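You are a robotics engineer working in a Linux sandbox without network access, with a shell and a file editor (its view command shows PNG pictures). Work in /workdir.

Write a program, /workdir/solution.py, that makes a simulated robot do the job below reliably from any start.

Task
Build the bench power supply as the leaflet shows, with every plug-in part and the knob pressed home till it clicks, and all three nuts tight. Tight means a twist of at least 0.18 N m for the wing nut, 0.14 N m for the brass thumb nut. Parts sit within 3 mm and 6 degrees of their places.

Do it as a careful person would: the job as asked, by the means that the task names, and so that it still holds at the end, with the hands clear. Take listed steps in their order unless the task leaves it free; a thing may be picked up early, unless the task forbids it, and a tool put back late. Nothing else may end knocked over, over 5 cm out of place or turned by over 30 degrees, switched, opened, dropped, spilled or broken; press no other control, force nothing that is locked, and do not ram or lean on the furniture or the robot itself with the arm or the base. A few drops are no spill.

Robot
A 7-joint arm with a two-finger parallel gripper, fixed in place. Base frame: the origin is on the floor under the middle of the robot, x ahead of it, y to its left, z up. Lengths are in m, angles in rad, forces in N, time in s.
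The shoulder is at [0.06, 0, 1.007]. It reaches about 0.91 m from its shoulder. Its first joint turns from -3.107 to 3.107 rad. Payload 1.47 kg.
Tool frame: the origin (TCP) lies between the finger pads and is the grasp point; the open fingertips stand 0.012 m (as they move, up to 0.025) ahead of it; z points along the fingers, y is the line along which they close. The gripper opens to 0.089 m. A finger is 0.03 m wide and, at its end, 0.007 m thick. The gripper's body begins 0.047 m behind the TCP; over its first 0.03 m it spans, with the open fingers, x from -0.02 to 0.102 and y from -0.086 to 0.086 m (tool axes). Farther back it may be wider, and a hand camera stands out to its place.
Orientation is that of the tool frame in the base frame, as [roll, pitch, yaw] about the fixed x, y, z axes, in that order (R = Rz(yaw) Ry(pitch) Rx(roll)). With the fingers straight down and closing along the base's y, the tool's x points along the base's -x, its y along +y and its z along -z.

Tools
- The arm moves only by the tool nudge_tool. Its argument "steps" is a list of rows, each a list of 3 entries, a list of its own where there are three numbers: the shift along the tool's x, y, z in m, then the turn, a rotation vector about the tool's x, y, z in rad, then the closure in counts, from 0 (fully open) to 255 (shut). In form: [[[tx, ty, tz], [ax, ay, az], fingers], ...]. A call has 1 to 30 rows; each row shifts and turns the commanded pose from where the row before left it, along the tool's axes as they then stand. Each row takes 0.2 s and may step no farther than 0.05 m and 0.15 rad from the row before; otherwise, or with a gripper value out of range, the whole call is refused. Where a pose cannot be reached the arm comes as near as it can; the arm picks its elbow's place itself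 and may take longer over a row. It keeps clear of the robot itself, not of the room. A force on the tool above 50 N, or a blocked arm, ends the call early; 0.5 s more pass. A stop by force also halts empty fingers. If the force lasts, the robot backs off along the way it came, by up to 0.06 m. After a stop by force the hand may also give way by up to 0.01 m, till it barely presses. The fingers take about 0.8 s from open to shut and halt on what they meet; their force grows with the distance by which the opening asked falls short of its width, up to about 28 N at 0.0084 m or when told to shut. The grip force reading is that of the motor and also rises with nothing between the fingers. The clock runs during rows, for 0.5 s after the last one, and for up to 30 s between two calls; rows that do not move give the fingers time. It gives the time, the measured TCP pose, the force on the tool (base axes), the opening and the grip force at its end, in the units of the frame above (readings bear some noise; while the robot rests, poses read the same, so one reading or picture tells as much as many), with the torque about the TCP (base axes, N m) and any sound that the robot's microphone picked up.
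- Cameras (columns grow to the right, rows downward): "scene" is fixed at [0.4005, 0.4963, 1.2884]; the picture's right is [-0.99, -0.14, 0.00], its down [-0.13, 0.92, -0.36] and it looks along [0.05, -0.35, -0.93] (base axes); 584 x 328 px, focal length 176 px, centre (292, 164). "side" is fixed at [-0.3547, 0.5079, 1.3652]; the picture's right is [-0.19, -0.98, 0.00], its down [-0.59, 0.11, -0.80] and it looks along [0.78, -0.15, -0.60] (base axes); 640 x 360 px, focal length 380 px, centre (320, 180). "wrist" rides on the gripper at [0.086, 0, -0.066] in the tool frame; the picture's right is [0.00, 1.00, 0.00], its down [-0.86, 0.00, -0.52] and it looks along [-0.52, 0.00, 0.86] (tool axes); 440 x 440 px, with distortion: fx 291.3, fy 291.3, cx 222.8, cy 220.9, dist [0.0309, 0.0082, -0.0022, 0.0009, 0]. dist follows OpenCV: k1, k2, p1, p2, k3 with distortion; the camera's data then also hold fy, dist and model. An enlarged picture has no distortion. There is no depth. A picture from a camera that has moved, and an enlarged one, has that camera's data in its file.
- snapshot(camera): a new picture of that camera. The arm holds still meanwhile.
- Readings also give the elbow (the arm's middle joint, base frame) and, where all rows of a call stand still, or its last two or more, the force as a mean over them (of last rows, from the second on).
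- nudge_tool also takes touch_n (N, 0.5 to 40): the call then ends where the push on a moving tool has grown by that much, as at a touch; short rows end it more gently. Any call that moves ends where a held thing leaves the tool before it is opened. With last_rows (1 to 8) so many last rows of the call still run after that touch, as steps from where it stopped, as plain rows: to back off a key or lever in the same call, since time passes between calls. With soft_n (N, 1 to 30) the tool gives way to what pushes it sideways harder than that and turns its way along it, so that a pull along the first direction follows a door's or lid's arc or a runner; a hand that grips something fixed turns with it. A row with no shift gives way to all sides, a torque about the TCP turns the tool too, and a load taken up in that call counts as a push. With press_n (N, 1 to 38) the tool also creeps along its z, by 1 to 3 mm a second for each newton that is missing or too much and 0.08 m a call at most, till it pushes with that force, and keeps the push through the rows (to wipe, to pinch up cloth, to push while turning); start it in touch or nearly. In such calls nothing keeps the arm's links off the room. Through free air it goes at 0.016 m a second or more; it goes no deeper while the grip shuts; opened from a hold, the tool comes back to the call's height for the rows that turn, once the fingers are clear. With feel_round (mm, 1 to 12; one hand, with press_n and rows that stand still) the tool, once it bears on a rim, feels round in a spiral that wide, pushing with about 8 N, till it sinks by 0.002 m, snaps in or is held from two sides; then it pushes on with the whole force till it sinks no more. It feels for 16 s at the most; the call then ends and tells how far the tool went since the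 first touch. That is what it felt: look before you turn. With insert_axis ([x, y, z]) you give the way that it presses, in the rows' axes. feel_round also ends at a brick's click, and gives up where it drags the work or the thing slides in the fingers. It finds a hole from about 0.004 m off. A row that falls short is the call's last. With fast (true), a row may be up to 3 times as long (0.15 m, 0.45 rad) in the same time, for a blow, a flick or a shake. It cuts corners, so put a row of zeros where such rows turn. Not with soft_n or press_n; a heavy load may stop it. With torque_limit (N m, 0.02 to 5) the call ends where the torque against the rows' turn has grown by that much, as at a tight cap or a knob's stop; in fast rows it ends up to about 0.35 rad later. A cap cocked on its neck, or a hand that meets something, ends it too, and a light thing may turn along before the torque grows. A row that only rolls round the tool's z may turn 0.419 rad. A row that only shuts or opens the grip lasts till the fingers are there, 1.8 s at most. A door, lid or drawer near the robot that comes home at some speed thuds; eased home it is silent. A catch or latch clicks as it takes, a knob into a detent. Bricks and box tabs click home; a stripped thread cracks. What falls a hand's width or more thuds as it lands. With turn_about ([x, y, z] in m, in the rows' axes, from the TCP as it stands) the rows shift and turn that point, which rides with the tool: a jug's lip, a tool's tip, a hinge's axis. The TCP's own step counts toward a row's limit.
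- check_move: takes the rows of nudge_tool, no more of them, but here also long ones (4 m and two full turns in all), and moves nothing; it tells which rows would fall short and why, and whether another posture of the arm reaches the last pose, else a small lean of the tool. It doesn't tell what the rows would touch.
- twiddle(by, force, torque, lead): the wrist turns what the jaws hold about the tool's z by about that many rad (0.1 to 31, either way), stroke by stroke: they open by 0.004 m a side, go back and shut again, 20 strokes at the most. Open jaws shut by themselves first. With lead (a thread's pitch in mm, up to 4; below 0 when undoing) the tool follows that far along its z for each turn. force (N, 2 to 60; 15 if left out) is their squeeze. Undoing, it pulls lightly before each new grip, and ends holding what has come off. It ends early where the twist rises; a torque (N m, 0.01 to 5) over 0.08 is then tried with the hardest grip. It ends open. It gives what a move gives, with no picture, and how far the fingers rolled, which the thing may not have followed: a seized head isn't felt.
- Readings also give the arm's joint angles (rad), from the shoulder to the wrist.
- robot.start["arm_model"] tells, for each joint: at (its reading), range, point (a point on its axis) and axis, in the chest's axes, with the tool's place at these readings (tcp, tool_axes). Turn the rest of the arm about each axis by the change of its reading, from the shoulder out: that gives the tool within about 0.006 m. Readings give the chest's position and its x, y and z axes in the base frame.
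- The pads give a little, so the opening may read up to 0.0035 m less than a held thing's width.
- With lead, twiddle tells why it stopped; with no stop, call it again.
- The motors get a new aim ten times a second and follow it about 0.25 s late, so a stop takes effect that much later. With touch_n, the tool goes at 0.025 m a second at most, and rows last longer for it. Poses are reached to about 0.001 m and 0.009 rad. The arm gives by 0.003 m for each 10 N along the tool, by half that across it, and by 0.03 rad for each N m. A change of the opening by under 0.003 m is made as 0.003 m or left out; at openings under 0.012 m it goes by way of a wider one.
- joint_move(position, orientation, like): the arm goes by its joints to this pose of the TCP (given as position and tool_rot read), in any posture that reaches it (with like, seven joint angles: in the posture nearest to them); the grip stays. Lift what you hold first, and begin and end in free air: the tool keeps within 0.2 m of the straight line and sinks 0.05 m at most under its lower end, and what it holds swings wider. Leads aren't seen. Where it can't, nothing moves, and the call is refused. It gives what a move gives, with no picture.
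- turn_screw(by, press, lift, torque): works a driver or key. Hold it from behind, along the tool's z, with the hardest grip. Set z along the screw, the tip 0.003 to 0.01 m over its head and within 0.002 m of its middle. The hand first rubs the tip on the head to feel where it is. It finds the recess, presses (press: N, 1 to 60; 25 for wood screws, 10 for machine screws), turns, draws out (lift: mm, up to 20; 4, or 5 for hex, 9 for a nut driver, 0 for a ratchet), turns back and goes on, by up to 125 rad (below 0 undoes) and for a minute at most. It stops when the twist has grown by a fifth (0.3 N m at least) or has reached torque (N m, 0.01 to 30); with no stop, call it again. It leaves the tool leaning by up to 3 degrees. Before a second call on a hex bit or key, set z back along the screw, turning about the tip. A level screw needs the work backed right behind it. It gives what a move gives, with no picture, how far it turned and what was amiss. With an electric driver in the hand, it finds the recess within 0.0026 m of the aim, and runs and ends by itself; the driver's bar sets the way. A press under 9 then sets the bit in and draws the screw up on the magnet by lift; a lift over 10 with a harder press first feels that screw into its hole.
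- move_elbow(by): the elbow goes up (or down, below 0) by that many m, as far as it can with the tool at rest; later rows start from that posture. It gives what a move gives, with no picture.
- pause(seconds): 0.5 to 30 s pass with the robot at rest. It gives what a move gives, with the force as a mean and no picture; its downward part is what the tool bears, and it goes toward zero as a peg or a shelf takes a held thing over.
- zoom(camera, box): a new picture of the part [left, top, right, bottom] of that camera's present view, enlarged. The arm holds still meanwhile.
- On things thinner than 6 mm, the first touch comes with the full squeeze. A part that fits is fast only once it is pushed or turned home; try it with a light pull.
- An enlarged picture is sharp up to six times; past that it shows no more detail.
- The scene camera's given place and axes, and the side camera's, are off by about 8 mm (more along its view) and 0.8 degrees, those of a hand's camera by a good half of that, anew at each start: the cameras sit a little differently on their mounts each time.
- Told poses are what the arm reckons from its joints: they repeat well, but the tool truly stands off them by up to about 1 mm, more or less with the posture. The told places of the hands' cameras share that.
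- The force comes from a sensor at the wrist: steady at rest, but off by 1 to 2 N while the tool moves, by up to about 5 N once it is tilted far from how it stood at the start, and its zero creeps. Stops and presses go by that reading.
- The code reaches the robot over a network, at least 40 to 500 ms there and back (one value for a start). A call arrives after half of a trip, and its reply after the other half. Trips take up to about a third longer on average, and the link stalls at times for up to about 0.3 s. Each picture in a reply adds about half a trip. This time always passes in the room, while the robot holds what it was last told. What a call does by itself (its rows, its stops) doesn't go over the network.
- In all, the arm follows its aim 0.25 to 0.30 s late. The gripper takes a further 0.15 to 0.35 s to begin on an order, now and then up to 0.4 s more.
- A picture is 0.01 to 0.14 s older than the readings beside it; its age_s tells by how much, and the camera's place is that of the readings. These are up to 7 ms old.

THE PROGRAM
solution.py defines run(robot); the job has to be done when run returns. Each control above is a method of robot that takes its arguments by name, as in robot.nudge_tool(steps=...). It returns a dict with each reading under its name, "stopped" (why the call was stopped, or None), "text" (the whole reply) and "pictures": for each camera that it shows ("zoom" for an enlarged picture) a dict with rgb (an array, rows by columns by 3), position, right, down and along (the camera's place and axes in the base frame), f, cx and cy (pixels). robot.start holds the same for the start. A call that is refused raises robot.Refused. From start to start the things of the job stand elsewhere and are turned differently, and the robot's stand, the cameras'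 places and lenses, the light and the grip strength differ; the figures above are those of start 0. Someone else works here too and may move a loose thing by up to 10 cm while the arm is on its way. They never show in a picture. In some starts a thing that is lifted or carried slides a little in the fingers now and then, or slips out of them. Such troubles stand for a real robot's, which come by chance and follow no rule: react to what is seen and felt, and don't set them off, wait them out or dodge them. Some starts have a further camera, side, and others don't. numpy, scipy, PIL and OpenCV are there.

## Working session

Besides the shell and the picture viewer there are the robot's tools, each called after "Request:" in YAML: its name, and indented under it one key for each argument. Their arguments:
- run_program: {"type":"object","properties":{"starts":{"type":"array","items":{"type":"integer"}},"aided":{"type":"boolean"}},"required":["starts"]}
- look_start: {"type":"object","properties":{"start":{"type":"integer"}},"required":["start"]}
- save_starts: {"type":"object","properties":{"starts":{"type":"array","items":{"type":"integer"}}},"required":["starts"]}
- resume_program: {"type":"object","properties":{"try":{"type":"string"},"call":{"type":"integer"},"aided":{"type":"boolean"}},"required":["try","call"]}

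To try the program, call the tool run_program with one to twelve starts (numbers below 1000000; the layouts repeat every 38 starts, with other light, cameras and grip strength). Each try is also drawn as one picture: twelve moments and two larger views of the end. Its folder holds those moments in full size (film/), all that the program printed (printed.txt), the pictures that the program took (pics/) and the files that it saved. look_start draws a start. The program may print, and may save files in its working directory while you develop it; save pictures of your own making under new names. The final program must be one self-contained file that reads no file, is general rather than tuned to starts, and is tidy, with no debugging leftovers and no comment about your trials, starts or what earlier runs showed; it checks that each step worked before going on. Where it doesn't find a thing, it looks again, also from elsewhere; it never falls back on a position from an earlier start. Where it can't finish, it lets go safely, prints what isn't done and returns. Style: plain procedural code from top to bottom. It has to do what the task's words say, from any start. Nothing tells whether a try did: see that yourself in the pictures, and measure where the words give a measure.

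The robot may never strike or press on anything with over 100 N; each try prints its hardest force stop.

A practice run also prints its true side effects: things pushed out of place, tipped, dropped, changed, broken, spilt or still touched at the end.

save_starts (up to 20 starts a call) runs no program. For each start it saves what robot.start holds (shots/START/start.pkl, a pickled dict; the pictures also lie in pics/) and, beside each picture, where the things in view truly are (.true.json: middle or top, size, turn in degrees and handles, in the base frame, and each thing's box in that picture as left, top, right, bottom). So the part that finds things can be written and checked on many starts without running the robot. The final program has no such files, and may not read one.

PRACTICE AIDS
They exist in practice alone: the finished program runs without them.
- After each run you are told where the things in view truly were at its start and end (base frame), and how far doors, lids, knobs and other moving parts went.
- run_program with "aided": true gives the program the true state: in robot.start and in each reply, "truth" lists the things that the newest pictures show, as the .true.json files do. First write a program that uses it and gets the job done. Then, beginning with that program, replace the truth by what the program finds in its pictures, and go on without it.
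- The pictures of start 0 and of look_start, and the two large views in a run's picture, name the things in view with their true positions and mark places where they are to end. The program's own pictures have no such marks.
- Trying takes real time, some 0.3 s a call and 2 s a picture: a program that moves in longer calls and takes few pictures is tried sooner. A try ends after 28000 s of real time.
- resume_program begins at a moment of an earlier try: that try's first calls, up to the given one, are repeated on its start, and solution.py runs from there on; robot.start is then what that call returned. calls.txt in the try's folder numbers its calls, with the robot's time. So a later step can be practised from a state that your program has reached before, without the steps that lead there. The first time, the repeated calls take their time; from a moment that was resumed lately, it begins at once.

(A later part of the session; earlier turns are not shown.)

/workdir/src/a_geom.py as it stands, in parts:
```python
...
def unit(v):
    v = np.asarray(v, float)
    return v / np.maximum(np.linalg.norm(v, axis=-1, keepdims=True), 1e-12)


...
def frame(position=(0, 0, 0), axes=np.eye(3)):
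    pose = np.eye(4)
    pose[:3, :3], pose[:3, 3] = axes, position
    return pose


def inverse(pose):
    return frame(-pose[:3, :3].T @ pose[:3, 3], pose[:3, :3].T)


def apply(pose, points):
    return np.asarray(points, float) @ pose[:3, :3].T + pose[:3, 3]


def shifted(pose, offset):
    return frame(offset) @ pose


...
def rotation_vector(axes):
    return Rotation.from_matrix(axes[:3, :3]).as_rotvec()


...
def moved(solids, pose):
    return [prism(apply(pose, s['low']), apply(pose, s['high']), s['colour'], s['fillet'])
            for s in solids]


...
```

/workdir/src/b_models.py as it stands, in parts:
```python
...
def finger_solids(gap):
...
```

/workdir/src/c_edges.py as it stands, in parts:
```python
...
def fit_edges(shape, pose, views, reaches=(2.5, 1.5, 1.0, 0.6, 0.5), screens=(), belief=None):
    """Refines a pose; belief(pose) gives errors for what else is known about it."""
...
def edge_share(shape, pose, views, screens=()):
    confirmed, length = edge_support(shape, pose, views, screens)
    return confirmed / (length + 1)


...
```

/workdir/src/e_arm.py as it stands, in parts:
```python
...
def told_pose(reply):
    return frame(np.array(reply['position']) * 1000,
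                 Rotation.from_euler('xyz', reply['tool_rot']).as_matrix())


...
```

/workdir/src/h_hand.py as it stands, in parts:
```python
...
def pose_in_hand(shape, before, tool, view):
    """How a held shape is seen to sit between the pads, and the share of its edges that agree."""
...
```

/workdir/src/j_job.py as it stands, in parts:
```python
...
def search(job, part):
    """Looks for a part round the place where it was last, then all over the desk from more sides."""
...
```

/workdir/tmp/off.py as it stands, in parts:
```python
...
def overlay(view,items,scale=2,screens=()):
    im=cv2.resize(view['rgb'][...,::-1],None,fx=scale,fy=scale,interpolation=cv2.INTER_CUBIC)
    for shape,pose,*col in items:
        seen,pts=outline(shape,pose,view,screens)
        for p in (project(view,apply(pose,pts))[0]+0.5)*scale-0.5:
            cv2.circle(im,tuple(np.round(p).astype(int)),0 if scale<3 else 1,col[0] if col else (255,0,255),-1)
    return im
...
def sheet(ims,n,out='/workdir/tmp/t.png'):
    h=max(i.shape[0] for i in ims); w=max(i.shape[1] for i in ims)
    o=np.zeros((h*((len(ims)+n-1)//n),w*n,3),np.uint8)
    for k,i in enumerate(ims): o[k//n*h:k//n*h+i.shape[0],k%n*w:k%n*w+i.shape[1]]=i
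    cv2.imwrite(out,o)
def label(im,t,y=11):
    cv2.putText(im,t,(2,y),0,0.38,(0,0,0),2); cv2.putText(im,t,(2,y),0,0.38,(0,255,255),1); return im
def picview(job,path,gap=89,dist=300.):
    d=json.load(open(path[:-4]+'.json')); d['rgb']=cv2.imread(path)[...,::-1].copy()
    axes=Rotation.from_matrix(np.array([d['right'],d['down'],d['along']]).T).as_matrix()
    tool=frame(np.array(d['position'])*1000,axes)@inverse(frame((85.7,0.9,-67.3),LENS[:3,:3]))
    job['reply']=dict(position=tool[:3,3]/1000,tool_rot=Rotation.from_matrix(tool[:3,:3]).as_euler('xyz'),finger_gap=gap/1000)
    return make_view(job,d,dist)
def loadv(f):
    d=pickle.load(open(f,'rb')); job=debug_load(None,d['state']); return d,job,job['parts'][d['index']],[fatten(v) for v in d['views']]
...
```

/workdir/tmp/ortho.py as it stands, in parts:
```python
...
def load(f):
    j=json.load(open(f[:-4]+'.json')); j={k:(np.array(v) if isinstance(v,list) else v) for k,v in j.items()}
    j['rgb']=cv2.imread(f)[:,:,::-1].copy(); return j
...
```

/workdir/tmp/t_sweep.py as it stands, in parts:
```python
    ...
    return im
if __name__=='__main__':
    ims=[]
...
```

```bash
cd /workdir/runs/023_start1 && cat > /workdir/tmp/q3.py <<'E'
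import re,json,glob,os,sys,numpy as np
from scipy.spatial.transform import Rotation
np.set_printoptions(suppress=True,precision=2,linewidth=170)
L=open('calls_full.txt').read().split('\n'); C={}
for a,b in zip(L[::2],L[1::2]): C[int(a.split()[0])]=(a,b)
def pose(b):
    p=eval(re.search(r'position: (\[.*?\])',b).group(1)); r=eval(re.search(r'tool_rot: (\[.*?\])',b).group(1))
    return np.array(p)*1000,Rotation.from_euler('xyz',r).as_matrix(),np.array(eval(re.search(r'joint angles: (\[.*?\])',b).group(1)))
Z=[n for n in sorted(C) if 'zoom' in C[n][0]]; F=sorted(glob.glob('pics/*zoom.json'),key=lambda f:int(os.path.basename(f).split('_')[0]))
M=dict(zip(Z[::-1],F[::-1])); rows=[]
for n in Z:
    if 'position' in C.get(n-1,('',''))[1] and n in M:
        p,R,q=pose(C[n-1][1]); k=n+1 if n+1 in M else n
        rows.append((n,p,R,q,np.array(json.load(open(M[k]))['position'])*1000-p,k>n,C[n-1][0].split()[1]))
A=np.vstack([np.c_[r[2],np.eye(3)] for r in rows]); b=np.concatenate([r[4] for r in rows]); x=np.linalg.lstsq(A,b,rcond=None)[0]
print('c,d',x,'rms',np.sqrt(np.mean((A@x-b).reshape(-1,3)**2,0)))
for r in rows[::int(sys.argv[1])]: print(r[0],r[6][:5],int(r[5]),np.round(r[1]),'yaw %4.0f tilt %2.0f'%(np.degrees(np.arctan2(r[2][1,0],r[2][0,0])),np.degrees(np.arccos(-r[2][2,2]))),r[4]-r[2]@x[:3])
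E
python /workdir/tmp/q3.py 4; cd ../011_start1; python /workdir/tmp/q3.py 1 | head -22
```

```text
c,d [ 86.47  -0.02 -66.21   0.46   0.33   0.53] rms [0.28 0.27 0.33]
500 nudge 0 [596. 150. 908.] yaw   45 tilt  0 [0.36 0.49 0.52]
538 nudge 0 [509. 109. 877.] yaw  119 tilt 45 [-0.09  0.35 -0.24]
560 nudge 0 [464. 117. 844.] yaw  106 tilt  0 [0.74 0.61 0.43]
584 nudge 0 [448. 230. 832.] yaw   63 tilt  0 [0.44 0.46 0.56]
615 nudge 0 [448. 125. 804.] yaw  -29 tilt 53 [0.27 0.34 0.59]
647 nudge 1 [357. 418. 836.] yaw  135 tilt  0 [ 0.81  0.42 -0.11]
685 nudge 0 [463. 117. 891.] yaw -118 tilt  0 [ 0.11  0.53 -0.14]
722 nudge 1 [384. 391. 836.] yaw  -45 tilt  3 [0.56 0.06 0.88]
767 nudge 1 [384. 392. 835.] yaw  -45 tilt  0 [0.64 0.04 0.39]
807 nudge 0 [419. 158. 805.] yaw  -69 tilt 60 [0.41 0.72 0.46]
840 nudge 1 [410. 367. 838.] yaw  135 tilt  2 [0.48 0.21 0.73]
879 nudge 0 [177. 504. 890.] yaw  135 tilt  1 [0.57 0.32 0.72]
911 nudge 1 [312. 447. 833.] yaw  135 tilt  1 [0.5  0.55 1.16]
950 nudge 0 [177. 504. 842.] yaw  135 tilt  0 [ 0.68 -0.29 -0.15]
994 nudge 1 [311. 444. 833.] yaw  135 tilt  1 [0.68 0.17 0.63]
1033 nudge 1 [158. 484. 806.] yaw   45 tilt 42 [0.33 0.53 1.02]
1068 nudge 1 [279. 477. 833.] yaw  -45 tilt  0 [0.38 0.76 0.56]
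1116 nudge 0 [176. 503. 891.] yaw  -45 tilt  0 [0.6  0.49 0.29]
1148 nudge 1 [276. 480. 834.] yaw  -44 tilt  0 [0.73 0.41 0.47]
1184 nudge 0 [176. 505. 843.] yaw  -45 tilt  0 [0.39 0.07 0.06]
1226 nudge 1 [278. 476. 831.] yaw  -45 tilt  1 [0.21 0.37 0.62]
1263 nudge 0 [176. 503. 843.] yaw  -45 tilt  0 [0.55 0.04 0.09]
1308 nudge 1 [280. 475. 831.] yaw  -44 tilt  7 [0.32 0.27 0.76]
1346 nudge 1 [279. 476. 833.] yaw  -44 tilt  0 [ 0.79 -0.16  0.92]
1394 nudge 1 [174. 502. 813.] yaw  -45 tilt  0 [0.71 0.47 0.85]
1427 nudge 1 [278. 476. 834.] yaw  -45 tilt  1 [0.19 0.29 0.63]
1474 nudge 0 [176. 503. 891.] yaw  -45 tilt  1 [0.2  0.53 1.07]
1508 nudge 1 [279. 476. 834.] yaw  -45 tilt  0 [0.52 0.04 0.96]
1545 nudge 1 [272. 422. 853.] yaw  -45 tilt  4 [0.73 0.1  0.78]
1568 nudge 1 [ 320.  340. 1068.] yaw   40 tilt 24 [0.57 0.34 0.72]
1588 nudge 0 [206. 363. 878.] yaw  -45 tilt 44 [0.14 0.86 0.8 ]
1608 nudge 0 [208. 367. 877.] yaw  -56 tilt 46 [0.8  0.63 0.23]
1624 nudge 0 [207. 373. 877.] yaw  123 tilt 42 [0.69 0.49 0.61]
1636 nudge 0 [209. 369. 877.] yaw  120 tilt 20 [0.38 0.12 0.17]
1652 nudge 0 [205. 374. 875.] yaw  121 tilt 17 [0.65 0.52 0.71]
c,d [ 86.49   0.09 -66.02   0.41   0.33   0.75] rms [0.28 0.37 0.38]
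2 joint 0 [ 401.  138. 1167.] yaw   22 tilt 30 [ 0.57 -0.02  1.23]
4 joint 1 [ 244.  319. 1167.] yaw   60 tilt 30 [1.15 0.05 0.67]
7 joint 0 [337. 369. 952.] yaw   53 tilt 23 [0.35 0.69 1.02]
9 joint 0 [289. 454. 937.] yaw  153 tilt 19 [0.48 0.61 1.37]
11 joint 0 [350. 460. 952.] yaw  113 tilt  7 [ 0.54 -0.    1.12]
13 joint 0 [309. 330. 931.] yaw   53 tilt 38 [0.33 0.45 0.82]
15 joint 0 [422. 406. 952.] yaw   -7 tilt  7 [0.58 0.09 0.91]
17 joint 0 [432. 345. 938.] yaw  -47 tilt 19 [ 0.72 -0.12  0.46]
19 joint 1 [ 182.  519. 1072.] yaw   42 tilt 18 [-0.14  0.68  0.82]
24 joint 1 [  -6.  540. 1053.] yaw   54 tilt 36 [-0.21  1.23  0.9 ]
29 joint 1 [ 371.  265. 1064.] yaw   39 tilt 26 [0.37 0.58 0.83]
34 joint 1 [ 219.  380. 1061.] yaw   53 tilt 30 [ 0.62 -0.12  0.57]
39 joint 1 [ 542.   11. 1055.] yaw   36 tilt 34 [0.42 0.74 0.27]
44 joint 1 [ 490.  194. 1070.] yaw   49 tilt 21 [ 0.5  -0.01  0.74]
49 joint 0 [ 714.  127. 1015.] yaw   31 tilt 39 [ 0.36 -0.57  0.1 ]
51 joint 0 [ 634.  328. 1031.] yaw   50 tilt 26 [0.21 0.25 0.57]
53 joint 0 [ 581.  184. 1003.] yaw   56 tilt 47 [0.36 0.51 0.94]
55 joint 0 [ 311.  685. 1034.] yaw   41 tilt 24 [0.33 0.14 0.86]
57 joint 0 [ 101.  735. 1012.] yaw   60 tilt 41 [0.44 0.31 0.91]
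59 joint 0 [ 176.  612. 1005.] yaw   32 tilt 46 [0.02 1.21 0.19]
61 joint 0 [162. 686. 876.] yaw   45 tilt  0 [0.86 0.23 1.48]
```

```bash
cd /workdir/runs; for r in */; do if [ -f $r/calls_full.txt ] && [ $(ls $r/pics/*zoom.json 2>/dev/null | wc -l) -gt 15 ]; then echo -n "$r "; (cd $r; python /workdir/tmp/q3.py 1000 2>&1 | head -1); fi; done; ls
cd /workdir/tmp && cat > q5.py <<'E'
from off import *
D=np.array([.46,.33,.55]); C=np.array([86.47,0,-66.15])
def fit(shape,tool,start,view,w,reaches):
    middle=apply(start,shape['middle']); sight=unit(middle-C)
    def belief(pose):
        m=inverse(tool)@pose@inverse(start); shift,spin=apply(m,middle)-middle,rotation_vector(m)
        return np.r_[w[0]*shift@sight,w[1]*shift@np.cross((0,1,0),sight),w[1]*shift[1],spin*(100,w[2],100)]
    p=fit_edges(shape,tool@start,[view],reaches,belief=belief); return inverse(tool)@p,edge_share(shape,p,[view])
def ch(sh,q,b):
    mid=apply(b,sh['middle']); c=q@inverse(b); return '%s %4.1f'%(apply(c,mid)-mid,np.degrees(rotation_vector(c))[1])
def cases(first=True):
    last=None
    for f in sorted(glob.glob('/workdir/runs/02[13]*/v*_held.pkl')+glob.glob('/workdir/runs/01[15]*/v*_held.pkl')):
        d,job,part,V=loadv(f); sh=part['shape']; T=d['tool']; b=inverse(T)@d['before']; g=job['move']['tool']
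        new=last is None or not np.allclose(g,last); last=g
        if first and not new: continue
        db=job['bench'][:3,:3].T@D
        T=frame((inverse(job['bench'])@V[0]['told'])[:3,3]-T[:3,:3]@C,T[:3,:3]); b=shifted(b,-(g[:3,:3].T@db)*(1,0,1))
        V[0]['screens']=moved(finger_solids(job['reply']['finger_gap']*1000),T)
        yield f,sh,part['name'],T,b,V[0]
if __name__=='__main__':
  for f,sh,name,T,b,v in cases():
    q0,e0=fit(sh,T,b,v,(20,1,600),(0.9,0.6,0.5,0.4)); q1,e1=pose_in_hand(sh,b,T,v)
    print(f[14:17],f[-13:-9],name[:8],'prior %.2f'%edge_share(sh,T@b,[v]),'H0 %.2f'%e0,ch(sh,q0,b),'H1 %.2f'%e1,ch(sh,q1,b))
E
python q5.py
```

```text
011_start1/ c,d [ 86.49   0.09 -66.02   0.41   0.33   0.75] rms [0.28 0.37 0.38]
015_start1/ c,d [ 85.57  30.49 -66.1  -19.51  23.34   1.2 ] rms [0.28 0.16 0.2 ]
021_start1/ c,d [ 86.42  -0.02 -66.25   0.38   0.29   0.48] rms [0.26 0.24 0.41]
023_start1/ c,d [ 86.47  -0.02 -66.21   0.46   0.33   0.53] rms [0.28 0.27 0.33]
002_start1
003_start0
004_start0
005_start0
005_start13
005_start5
005_start6
006_start0
007_start0
008_start0
009_start0
010_start1
010_start10
010_start2
010_start3
010_start4
010_start5
010_start6
010_start7
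010_start8
010_start9
011_start1
012_start1
013_start1
014_start1
015_start1
016_start1
017_start1
018_start1
019_start1
020_start1
021_start1
022_start1
023_start1Traceback (most recent call last):
  File "/workdir/tmp/q5.py", line 22, in <module>
    for f,sh,name,T,b,v in cases():
                           ~~~~~^^
  File "/workdir/tmp/q5.py", line 14, in cases
    d,job,part,V=loadv(f); sh=part['shape']; T=d['tool']; b=inverse(T)@d['before']; g=job['move']['tool']
                                                                                      ~~~^^^^^^^^
KeyError: 'move'
```

```bash
cd /workdir/tmp && sed -i "s/        d,job,part,V=loadv(f); sh=part\['shape'\]; T=d\['tool'\]; b=inverse(T)@d\['before'\]; g=job\['move'\]\['tool'\]/        d,job,part,V=loadv(f); sh=part['shape']; T=d['tool']; b=inverse(T)@d['before']; g=job['move']['tool'] if job.get('move') else part['pose']@inverse(b)/" q5.py && python q5.py
```

```text
011 0074 rubber p prior 0.76 H0 0.84 [ 0.07 -0.21  0.07]  0.0 H1 0.85 [ 0.07 -0.18  0.11]  0.2
011 0097 transfor prior 0.60 H0 0.86 [-0.29  0.09 -0.32]  0.0 H1 0.92 [ 0.05  0.03 -0.58]  0.2
011 0120 clamp di prior 0.83 H0 0.87 [ 0.07 -0.04  0.07]  0.0 H1 0.87 [ 0.02 -0.03  0.15]  0.3
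015 0140 wing nut prior 0.67 H0 0.88 [ 0.08 -0.66  0.09]  0.0 H1 0.89 [ 0.12 -0.72  0.12]  0.6
015 0158 wing nut prior 0.59 H0 0.82 [ 0.38 -0.6   0.38]  0.0 H1 0.87 [ 0.47 -0.76  0.47]  1.7
015 0176 wing nut prior 0.71 H0 0.92 [0.26 0.26 0.28] -0.0 H1 0.92 [0.27 0.26 0.28] -0.1
021 0264 capacito prior 0.68 H0 0.96 [-0.2  -0.34 -0.2 ] -0.0 H1 0.96 [-0.22 -0.34 -0.2 ] -0.1
021 0286 capacito prior 0.90 H0 0.97 [ 0.06 -0.17  0.06]  0.0 H1 0.97 [ 0.16 -0.17 -0.02]  0.1
021 0307 capacito prior 0.83 H0 0.94 [ 0.11 -0.2   0.11] -0.0 H1 0.94 [ 0.16 -0.21  0.04] -0.0
021 0323 capacito prior 0.34 H0 0.38 [0.24 0.09 0.25] -0.0 H1 0.77 [-0.02  0.41 -3.56] -0.1
021 0342 capacito prior 0.88 H0 0.93 [-0.04 -0.24 -0.03]  0.0 H1 0.93 [-0.06 -0.25  0.  ]  0.0
021 0363 capacito prior 0.89 H0 0.94 [ 0.1  -0.07  0.1 ] -0.0 H1 0.94 [ 0.13 -0.06  0.05] -0.0
021 0379 capacito prior 0.34 H0 0.39 [0.27 0.24 0.27] -0.0 H1 0.79 [ 0.01  0.67 -3.49] -0.2
021 0398 rectifie prior 0.67 H0 0.92 [0.24 0.11 0.23] -0.0 H1 0.97 [-0.68  0.03  2.68]  3.5
021 0419 rectifie prior 0.86 H0 0.90 [ 0.01 -0.21  0.01] -0.0 H1 0.90 [-0.08 -0.22  0.09] -0.3
021 0435 rectifie prior 0.49 H0 0.68 [ 0.48 -0.37  0.46] -0.0 H1 0.88 [-2.01 -0.35 -1.94] -0.5
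021 0454 terminal prior 0.69 H0 0.80 [ 0.12 -0.1   0.11]  0.0 H1 0.89 [-1.44 -0.44  2.09] -1.0
021 0478 terminal prior 0.63 H0 0.82 [-0.22 -0.3  -0.2 ]  0.0 H1 0.88 [-0.14 -0.3  -0.15]  0.8
021 0494 terminal prior 0.60 H0 0.74 [-0.18  0.09 -0.17]  0.0 H1 0.76 [-0.14  0.08 -0.11]  0.5
021 0513 regulato prior 0.48 H0 0.58 [0.18 0.22 0.18] -0.0 H1 0.74 [1.06 0.63 1.06] -1.7
021 0531 regulato prior 0.44 H0 0.56 [0.13 0.21 0.13] -0.0 H1 0.73 [ 2.87  0.83 -0.66] -0.8
023 0512 regulato prior 0.70 H0 0.77 [ 0.07 -0.21  0.06]  0.0 H1 0.78 [ 0.08 -0.2   0.1 ]  0.2
023 0550 orange r prior 0.66 H0 0.85 [-0.24 -0.02 -0.23]  0.0 H1 0.87 [-0.34 -0.   -0.22] -0.4
023 0595 orange r prior 0.65 H0 0.75 [-0.   -0.47  0.  ]  0.0 H1 0.87 [-1.61 -0.77  1.87]  0.8
023 0615 orange r prior 0.63 H0 0.96 [ 0.28 -0.3   0.27]  0.0 H1 0.96 [ 0.27 -0.34  0.32]  0.1
023 0637 orange r prior 0.29 H0 0.52 [0.36 0.06 0.34] -0.0 H1 0.87 [0.79 0.11 0.8 ]  0.2
023 0677 white re prior 0.74 H0 0.76 [ 0.02 -0.09  0.02] -0.0 H1 0.85 [-1.39 -0.31  2.05]  0.1
023 0698 white re prior 0.53 H0 0.83 [ 0.29 -0.21  0.27] -0.0 H1 0.87 [ 0.31 -0.24  0.22] -0.8
023 0767 white re prior 0.72 H0 0.71 [-0.13 -0.11 -0.12] -0.0 H1 0.89 [-1.77 -0.34  1.7 ]  2.3
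023 0807 purple r prior 0.87 H0 0.96 [-0.02 -0.27 -0.02]  0.0 H1 0.97 [ 0.01 -0.28 -0.05]  0.1
023 0829 purple r prior 0.48 H0 0.80 [ 0.46 -0.13  0.44]  0.0 H1 0.87 [ 0.53 -0.11  0.49] -1.0
023 0868 yellow f prior 0.53 H0 0.69 [0.3  0.01 0.25] -0.0 H1 0.85 [0.26 0.02 0.23] -1.9
023 0891 yellow f prior 0.79 H0 0.85 [ 0.1  -0.12  0.09]  0.0 H1 0.88 [ 0.15 -0.12  0.14]  0.7
023 0960 yellow f prior 0.77 H0 0.87 [ 0.05 -0.32  0.05]  0.0 H1 0.89 [ 0.07 -0.31  0.07]  0.8
023 1022 red fuse prior 0.60 H0 0.73 [ 0.32 -0.02  0.27]  0.0 H1 0.92 [ 0.25 -0.28  3.48]  6.0
023 1059 red fuse prior 0.77 H0 0.91 [0.22 0.02 0.2 ] -0.0 H1 0.92 [0.28 0.01 0.27]  0.2
023 1128 red fuse prior 0.86 H0 0.87 [0.03 0.02 0.03]  0.0 H1 0.87 [0.07 0.02 0.07]  0.2
023 1194 red fuse prior 0.79 H0 0.93 [-0.13 -0.21 -0.12]  0.0 H1 0.93 [-0.09 -0.26 -0.06]  0.2
023 1273 red fuse prior 0.63 H0 0.89 [0.29 0.08 0.26] -0.0 H1 0.90 [0.37 0.23 0.33]  0.3
023 1346 red fuse prior 0.79 H0 0.83 [0.08 0.01 0.08]  0.0 H1 0.83 [0.11 0.02 0.11]  0.7
023 1417 red fuse prior 0.73 H0 0.87 [ 0.1  -0.3   0.09]  0.0 H1 0.88 [ 0.15 -0.35  0.15]  0.2
023 1486 red fuse prior 0.40 H0 0.70 [0.31 0.   0.29] -0.0 H1 0.86 [0.62 0.02 0.55]  0.4
023 1535 spacer prior 0.75 H0 0.74 [-0.01 -0.03 -0.01]  0.0 H1 0.81 [ 0.56 -0.06  0.63]  3.4
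```

```bash
cd /workdir/tmp && cat > q6.py <<'E'
from q5 import *
ims=[]
for f,sh,name,T,b,v in cases():
    if f[14:17]=='023' and f[-13:-9] in ('0595','0767','1535','1022','0512'):
        q0,e0=fit(sh,T,b,v,(20,1,600),(0.9,0.6,0.5,0.4))
        im=overlay(v,[(sh,T@q0,(0,255,0))],3,v['screens'])[150:-150,200:-200]
        ims.append(label(cv2.resize(im,None,fx=.62,fy=.62,interpolation=cv2.INTER_AREA),f[-13:-9]))
sheet(ims,3)
E
python q6.py && echo ok
```

```text
ok
```

View /workdir/tmp/t.png

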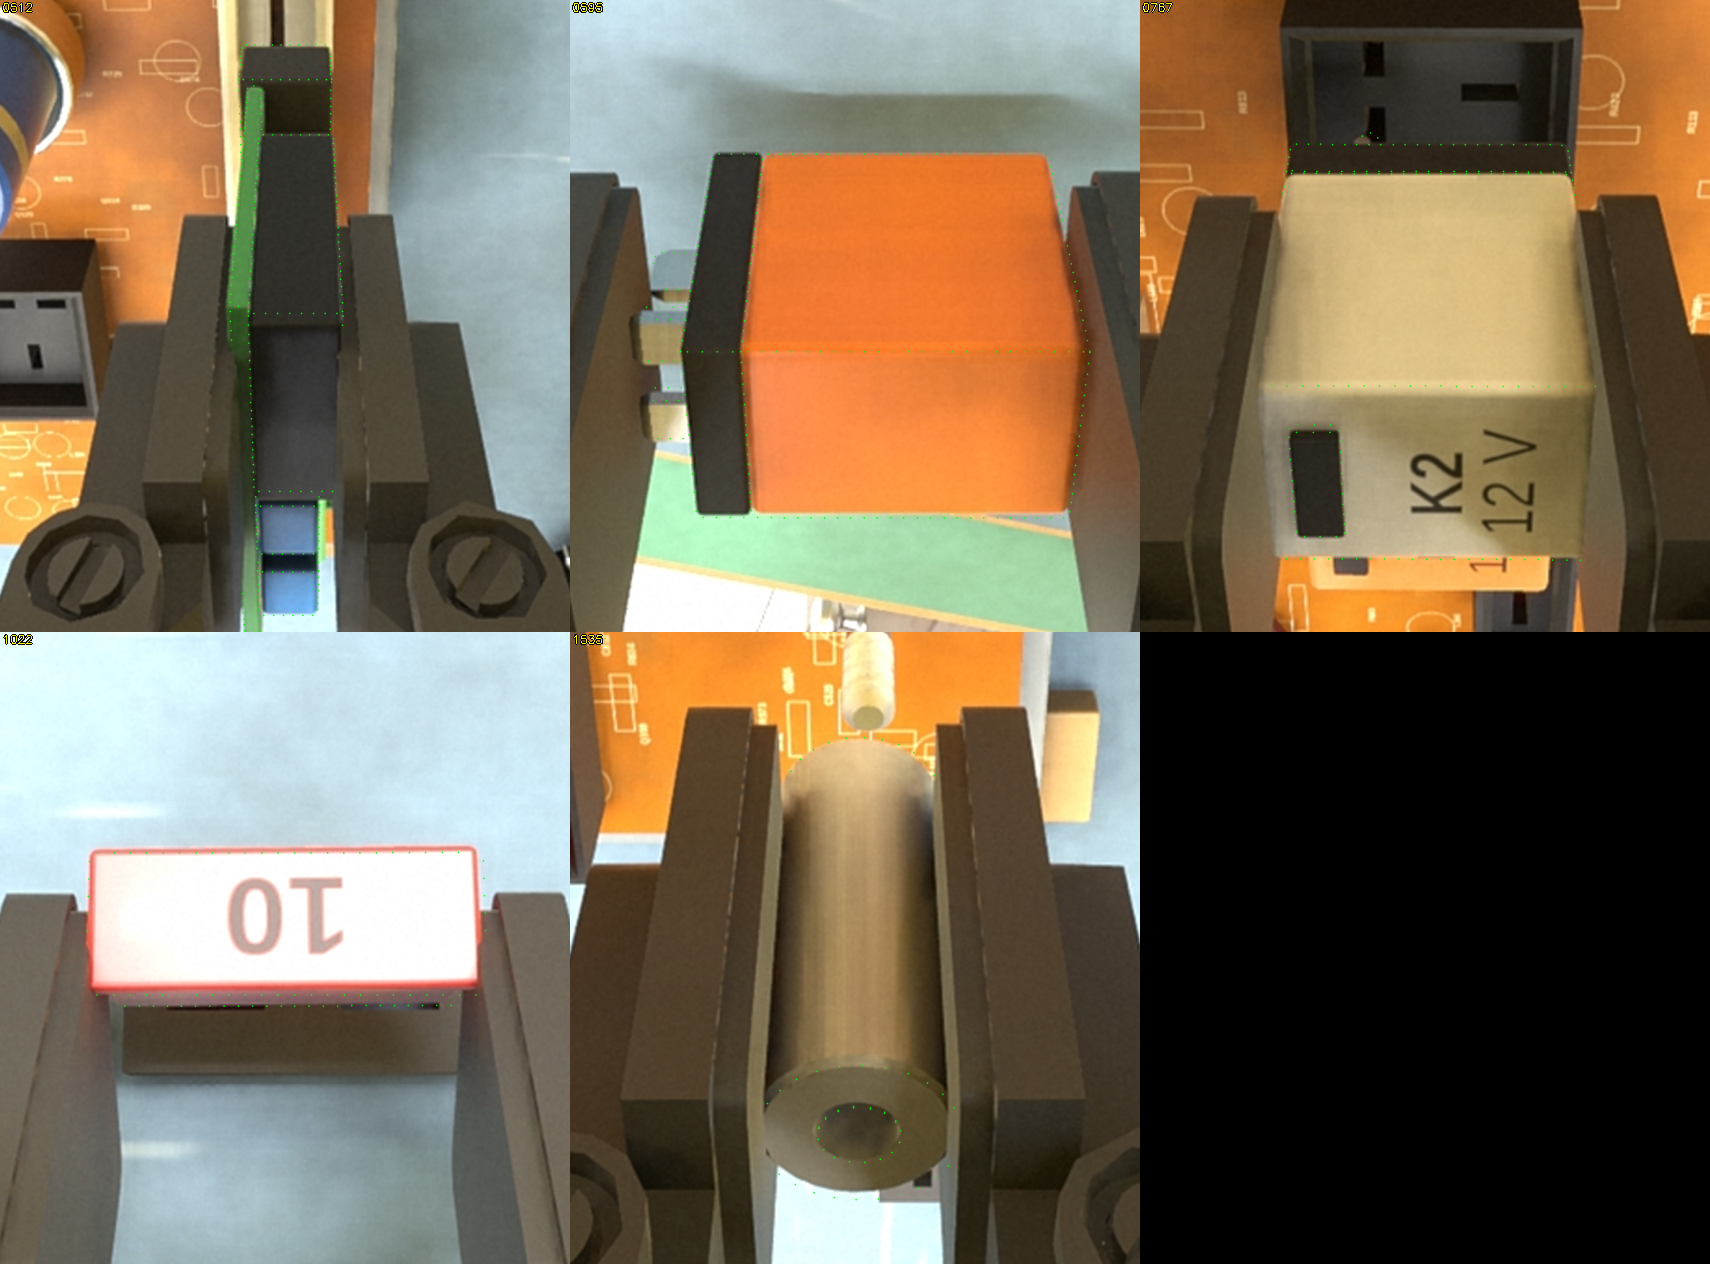

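```bash
cd /workdir/runs; cat 01[1-9]*/log.txt 02*/log.txt | grep -E '^ *[0-9]+ +(close|search) ' | sed -E 's/^ *[0-9]+ +//; s/ \[.*//' | sort -u | awk '{k=$1" "$2" "($3 ~ /^c[-0-9]/ ? "" : $3); s=""; for(i=3;i<=NF;i++) if ($i ~ /^[ce][-0-9]/ || $i=="LEAN") s=s substr($i,($i=="LEAN")?1:3,($i=="LEAN")?1:4) ; a[k]=a[k]" "s} END{for(k in a) print k":"a[k]}' | sort; cat 010*/log.txt 011*/log.txt 2>/dev/null | grep ' survey ' | sed -E 's/^ *[0-9]+ +survey //; s/ \[.*//' | sort | head -30 | tr '\n' ';'; cat ../tmp/runfind.sh; ls ../tmp/sv
```

```text
close capacitor : .21.86 .24.75 .32.90 .41.79 .51.93L .53.79 .56.71 .57.82
close clamp disc: .92.81
close orange relay: .27.84 .45.81 .50.87 .56.94 .66.73
close purple relay: .76.77 .89.88
close rectifier : .18.69 .63.88
close red fuse: .71.69 .72.83 .76.61 .76.82 .77.76 .78.81 .79.88 .80.77L
close regulator card: .03.68L .17.75
close rubber pad: .95.83
close spacer : .46.48L .64.47L .66.84 .67.54L .69.43L .71.46 .73.46 .76.55L .81.54L .84.53 .88.49
close terminal block: .75.79 .80.87
close transformer : .56.89
close white relay: .25.84 .62.90L .94.86
close wing nut: .60.82 .74.72 .74.86 .75.89 .76.83 .76.86
close yellow fuse: .18.71 .18.77 .38.78L
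search orange relay: .26.83
search spacer : .68.47L
capacitor c0.72 e0.81 ;capacitor c0.86 e0.82 ;clamp disc c0.92 e0.74 ;knob c0.76 e0.71 ;meter panel c-0.04 e0.28 LEAN;orange relay c0.45 e0.82 ;purple relay c0.76 e0.74 ;rectifier c0.76 e0.70 ;red fuse c0.74 e0.73 ;regulator card c0.18 e0.66 LEAN;rubber pad c0.92 e0.76 ;spacer c0.81 e0.85 ;spacer c0.87 e0.87 ;terminal block c0.80 e0.79 ;thumb nut c0.45 e0.71 LEAN;thumb nut c0.65 e0.64 LEAN;transformer c0.59 e0.90 LEAN;white relay c0.83 e0.79 ;wing nut c0.77 e0.74 LEAN;yellow fuse c0.84 e0.74 ;export OMP_NUM_THREADS=1 OPENBLAS_NUM_THREADS=1
python3 t_find.py $1 & python3 t_find.py $2; wait
set -- $(echo $1 | cut -d' ' -f1) $(echo $2 | cut -d' ' -f1)
python3 -c "
import cv2,numpy as np; cv2.imwrite('t.png',np.vstack([cv2.imread('t_$1.png'),cv2.imread('t_$2.png')]))"
0.pkl
0_poses.pkl
1.pkl
10.pkl
10_poses.pkl
1_poses.pkl
2.pkl
2_poses.pkl
4.pkl
4_poses.pkl
7.pkl
7_poses.pkl
9.pkl
9_poses.pkl
```

```bash
cd /workdir/tmp && cat > q4.py <<'E'
from off import *
for s in range(0,20):
    st=pickle.load(open(f'/workdir/shots/{s}/start.pkl','rb')); T=told_pose(st); p=st['pictures']['wrist']
    print(s,np.array(p['position'])*1000-apply(T,(86.47,0,-66.15)),end='; ')
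E
python q4.py; cd ../runs/023_start1; python - <<'E'
import re,sys
sys.argv=['','1']
src=open('/workdir/tmp/q3.py').read().split("for r in rows[::")[0]
exec(src)
P=np.array([r[1] for r in rows]); D=np.array([r[4]-r[2]@x[:3] for r in rows])
for lo,hi in ((100,250),(250,330),(330,420),(420,520),(520,700)):
    m=(P[:,0]>lo)&(P[:,0]<hi); print(lo,m.sum(),P[m].mean(0),np.median(D[m],0))
E
```

```text
0 [0.77 0.88 1.15]; 1 [0.47 0.32 0.75]; 2 [0.67 0.46 0.95]; 3 [-0.4  -0.71  0.82]; 4 [ 0.24 -0.66  0.68]; 5 [0.27 0.92 0.95]; 6 [0.47 0.34 0.95]; 7 [ 0.47 -0.77  0.85]; 8 [-0.43  0.69  0.95]; 9 [-0.93  0.38  0.85]; 10 [0.37 0.63 0.95]; 11 [0.67 0.05 0.55]; 12 [ 0.8  -0.46  0.92]; 13 [-0.93 -0.01  1.15]; 14 [-0.93 -0.39  1.25]; 15 [-0.53 -0.29  0.65]; 16 [-0.76 -0.35  0.98]; 17 [-0.86 -0.03  0.84]; 18 [-0.76  0.42  1.14]; 19 [-0.33 -1.08  1.15]; c,d [ 86.47  -0.02 -66.21   0.46   0.33   0.53] rms [0.28 0.27 0.33]
100 52 [186.84 450.98 852.4 ] [0.52 0.29 0.5 ]
250 42 [285.81 456.83 847.33] [0.49 0.33 0.63]
330 11 [387.74 370.05 833.37] [0.48 0.2  0.46]
420 27 [460.83 160.16 859.07] [0.26 0.39 0.43]
520 4 [616.52 103.5  863.22] [0.39 0.43 0.55]
```

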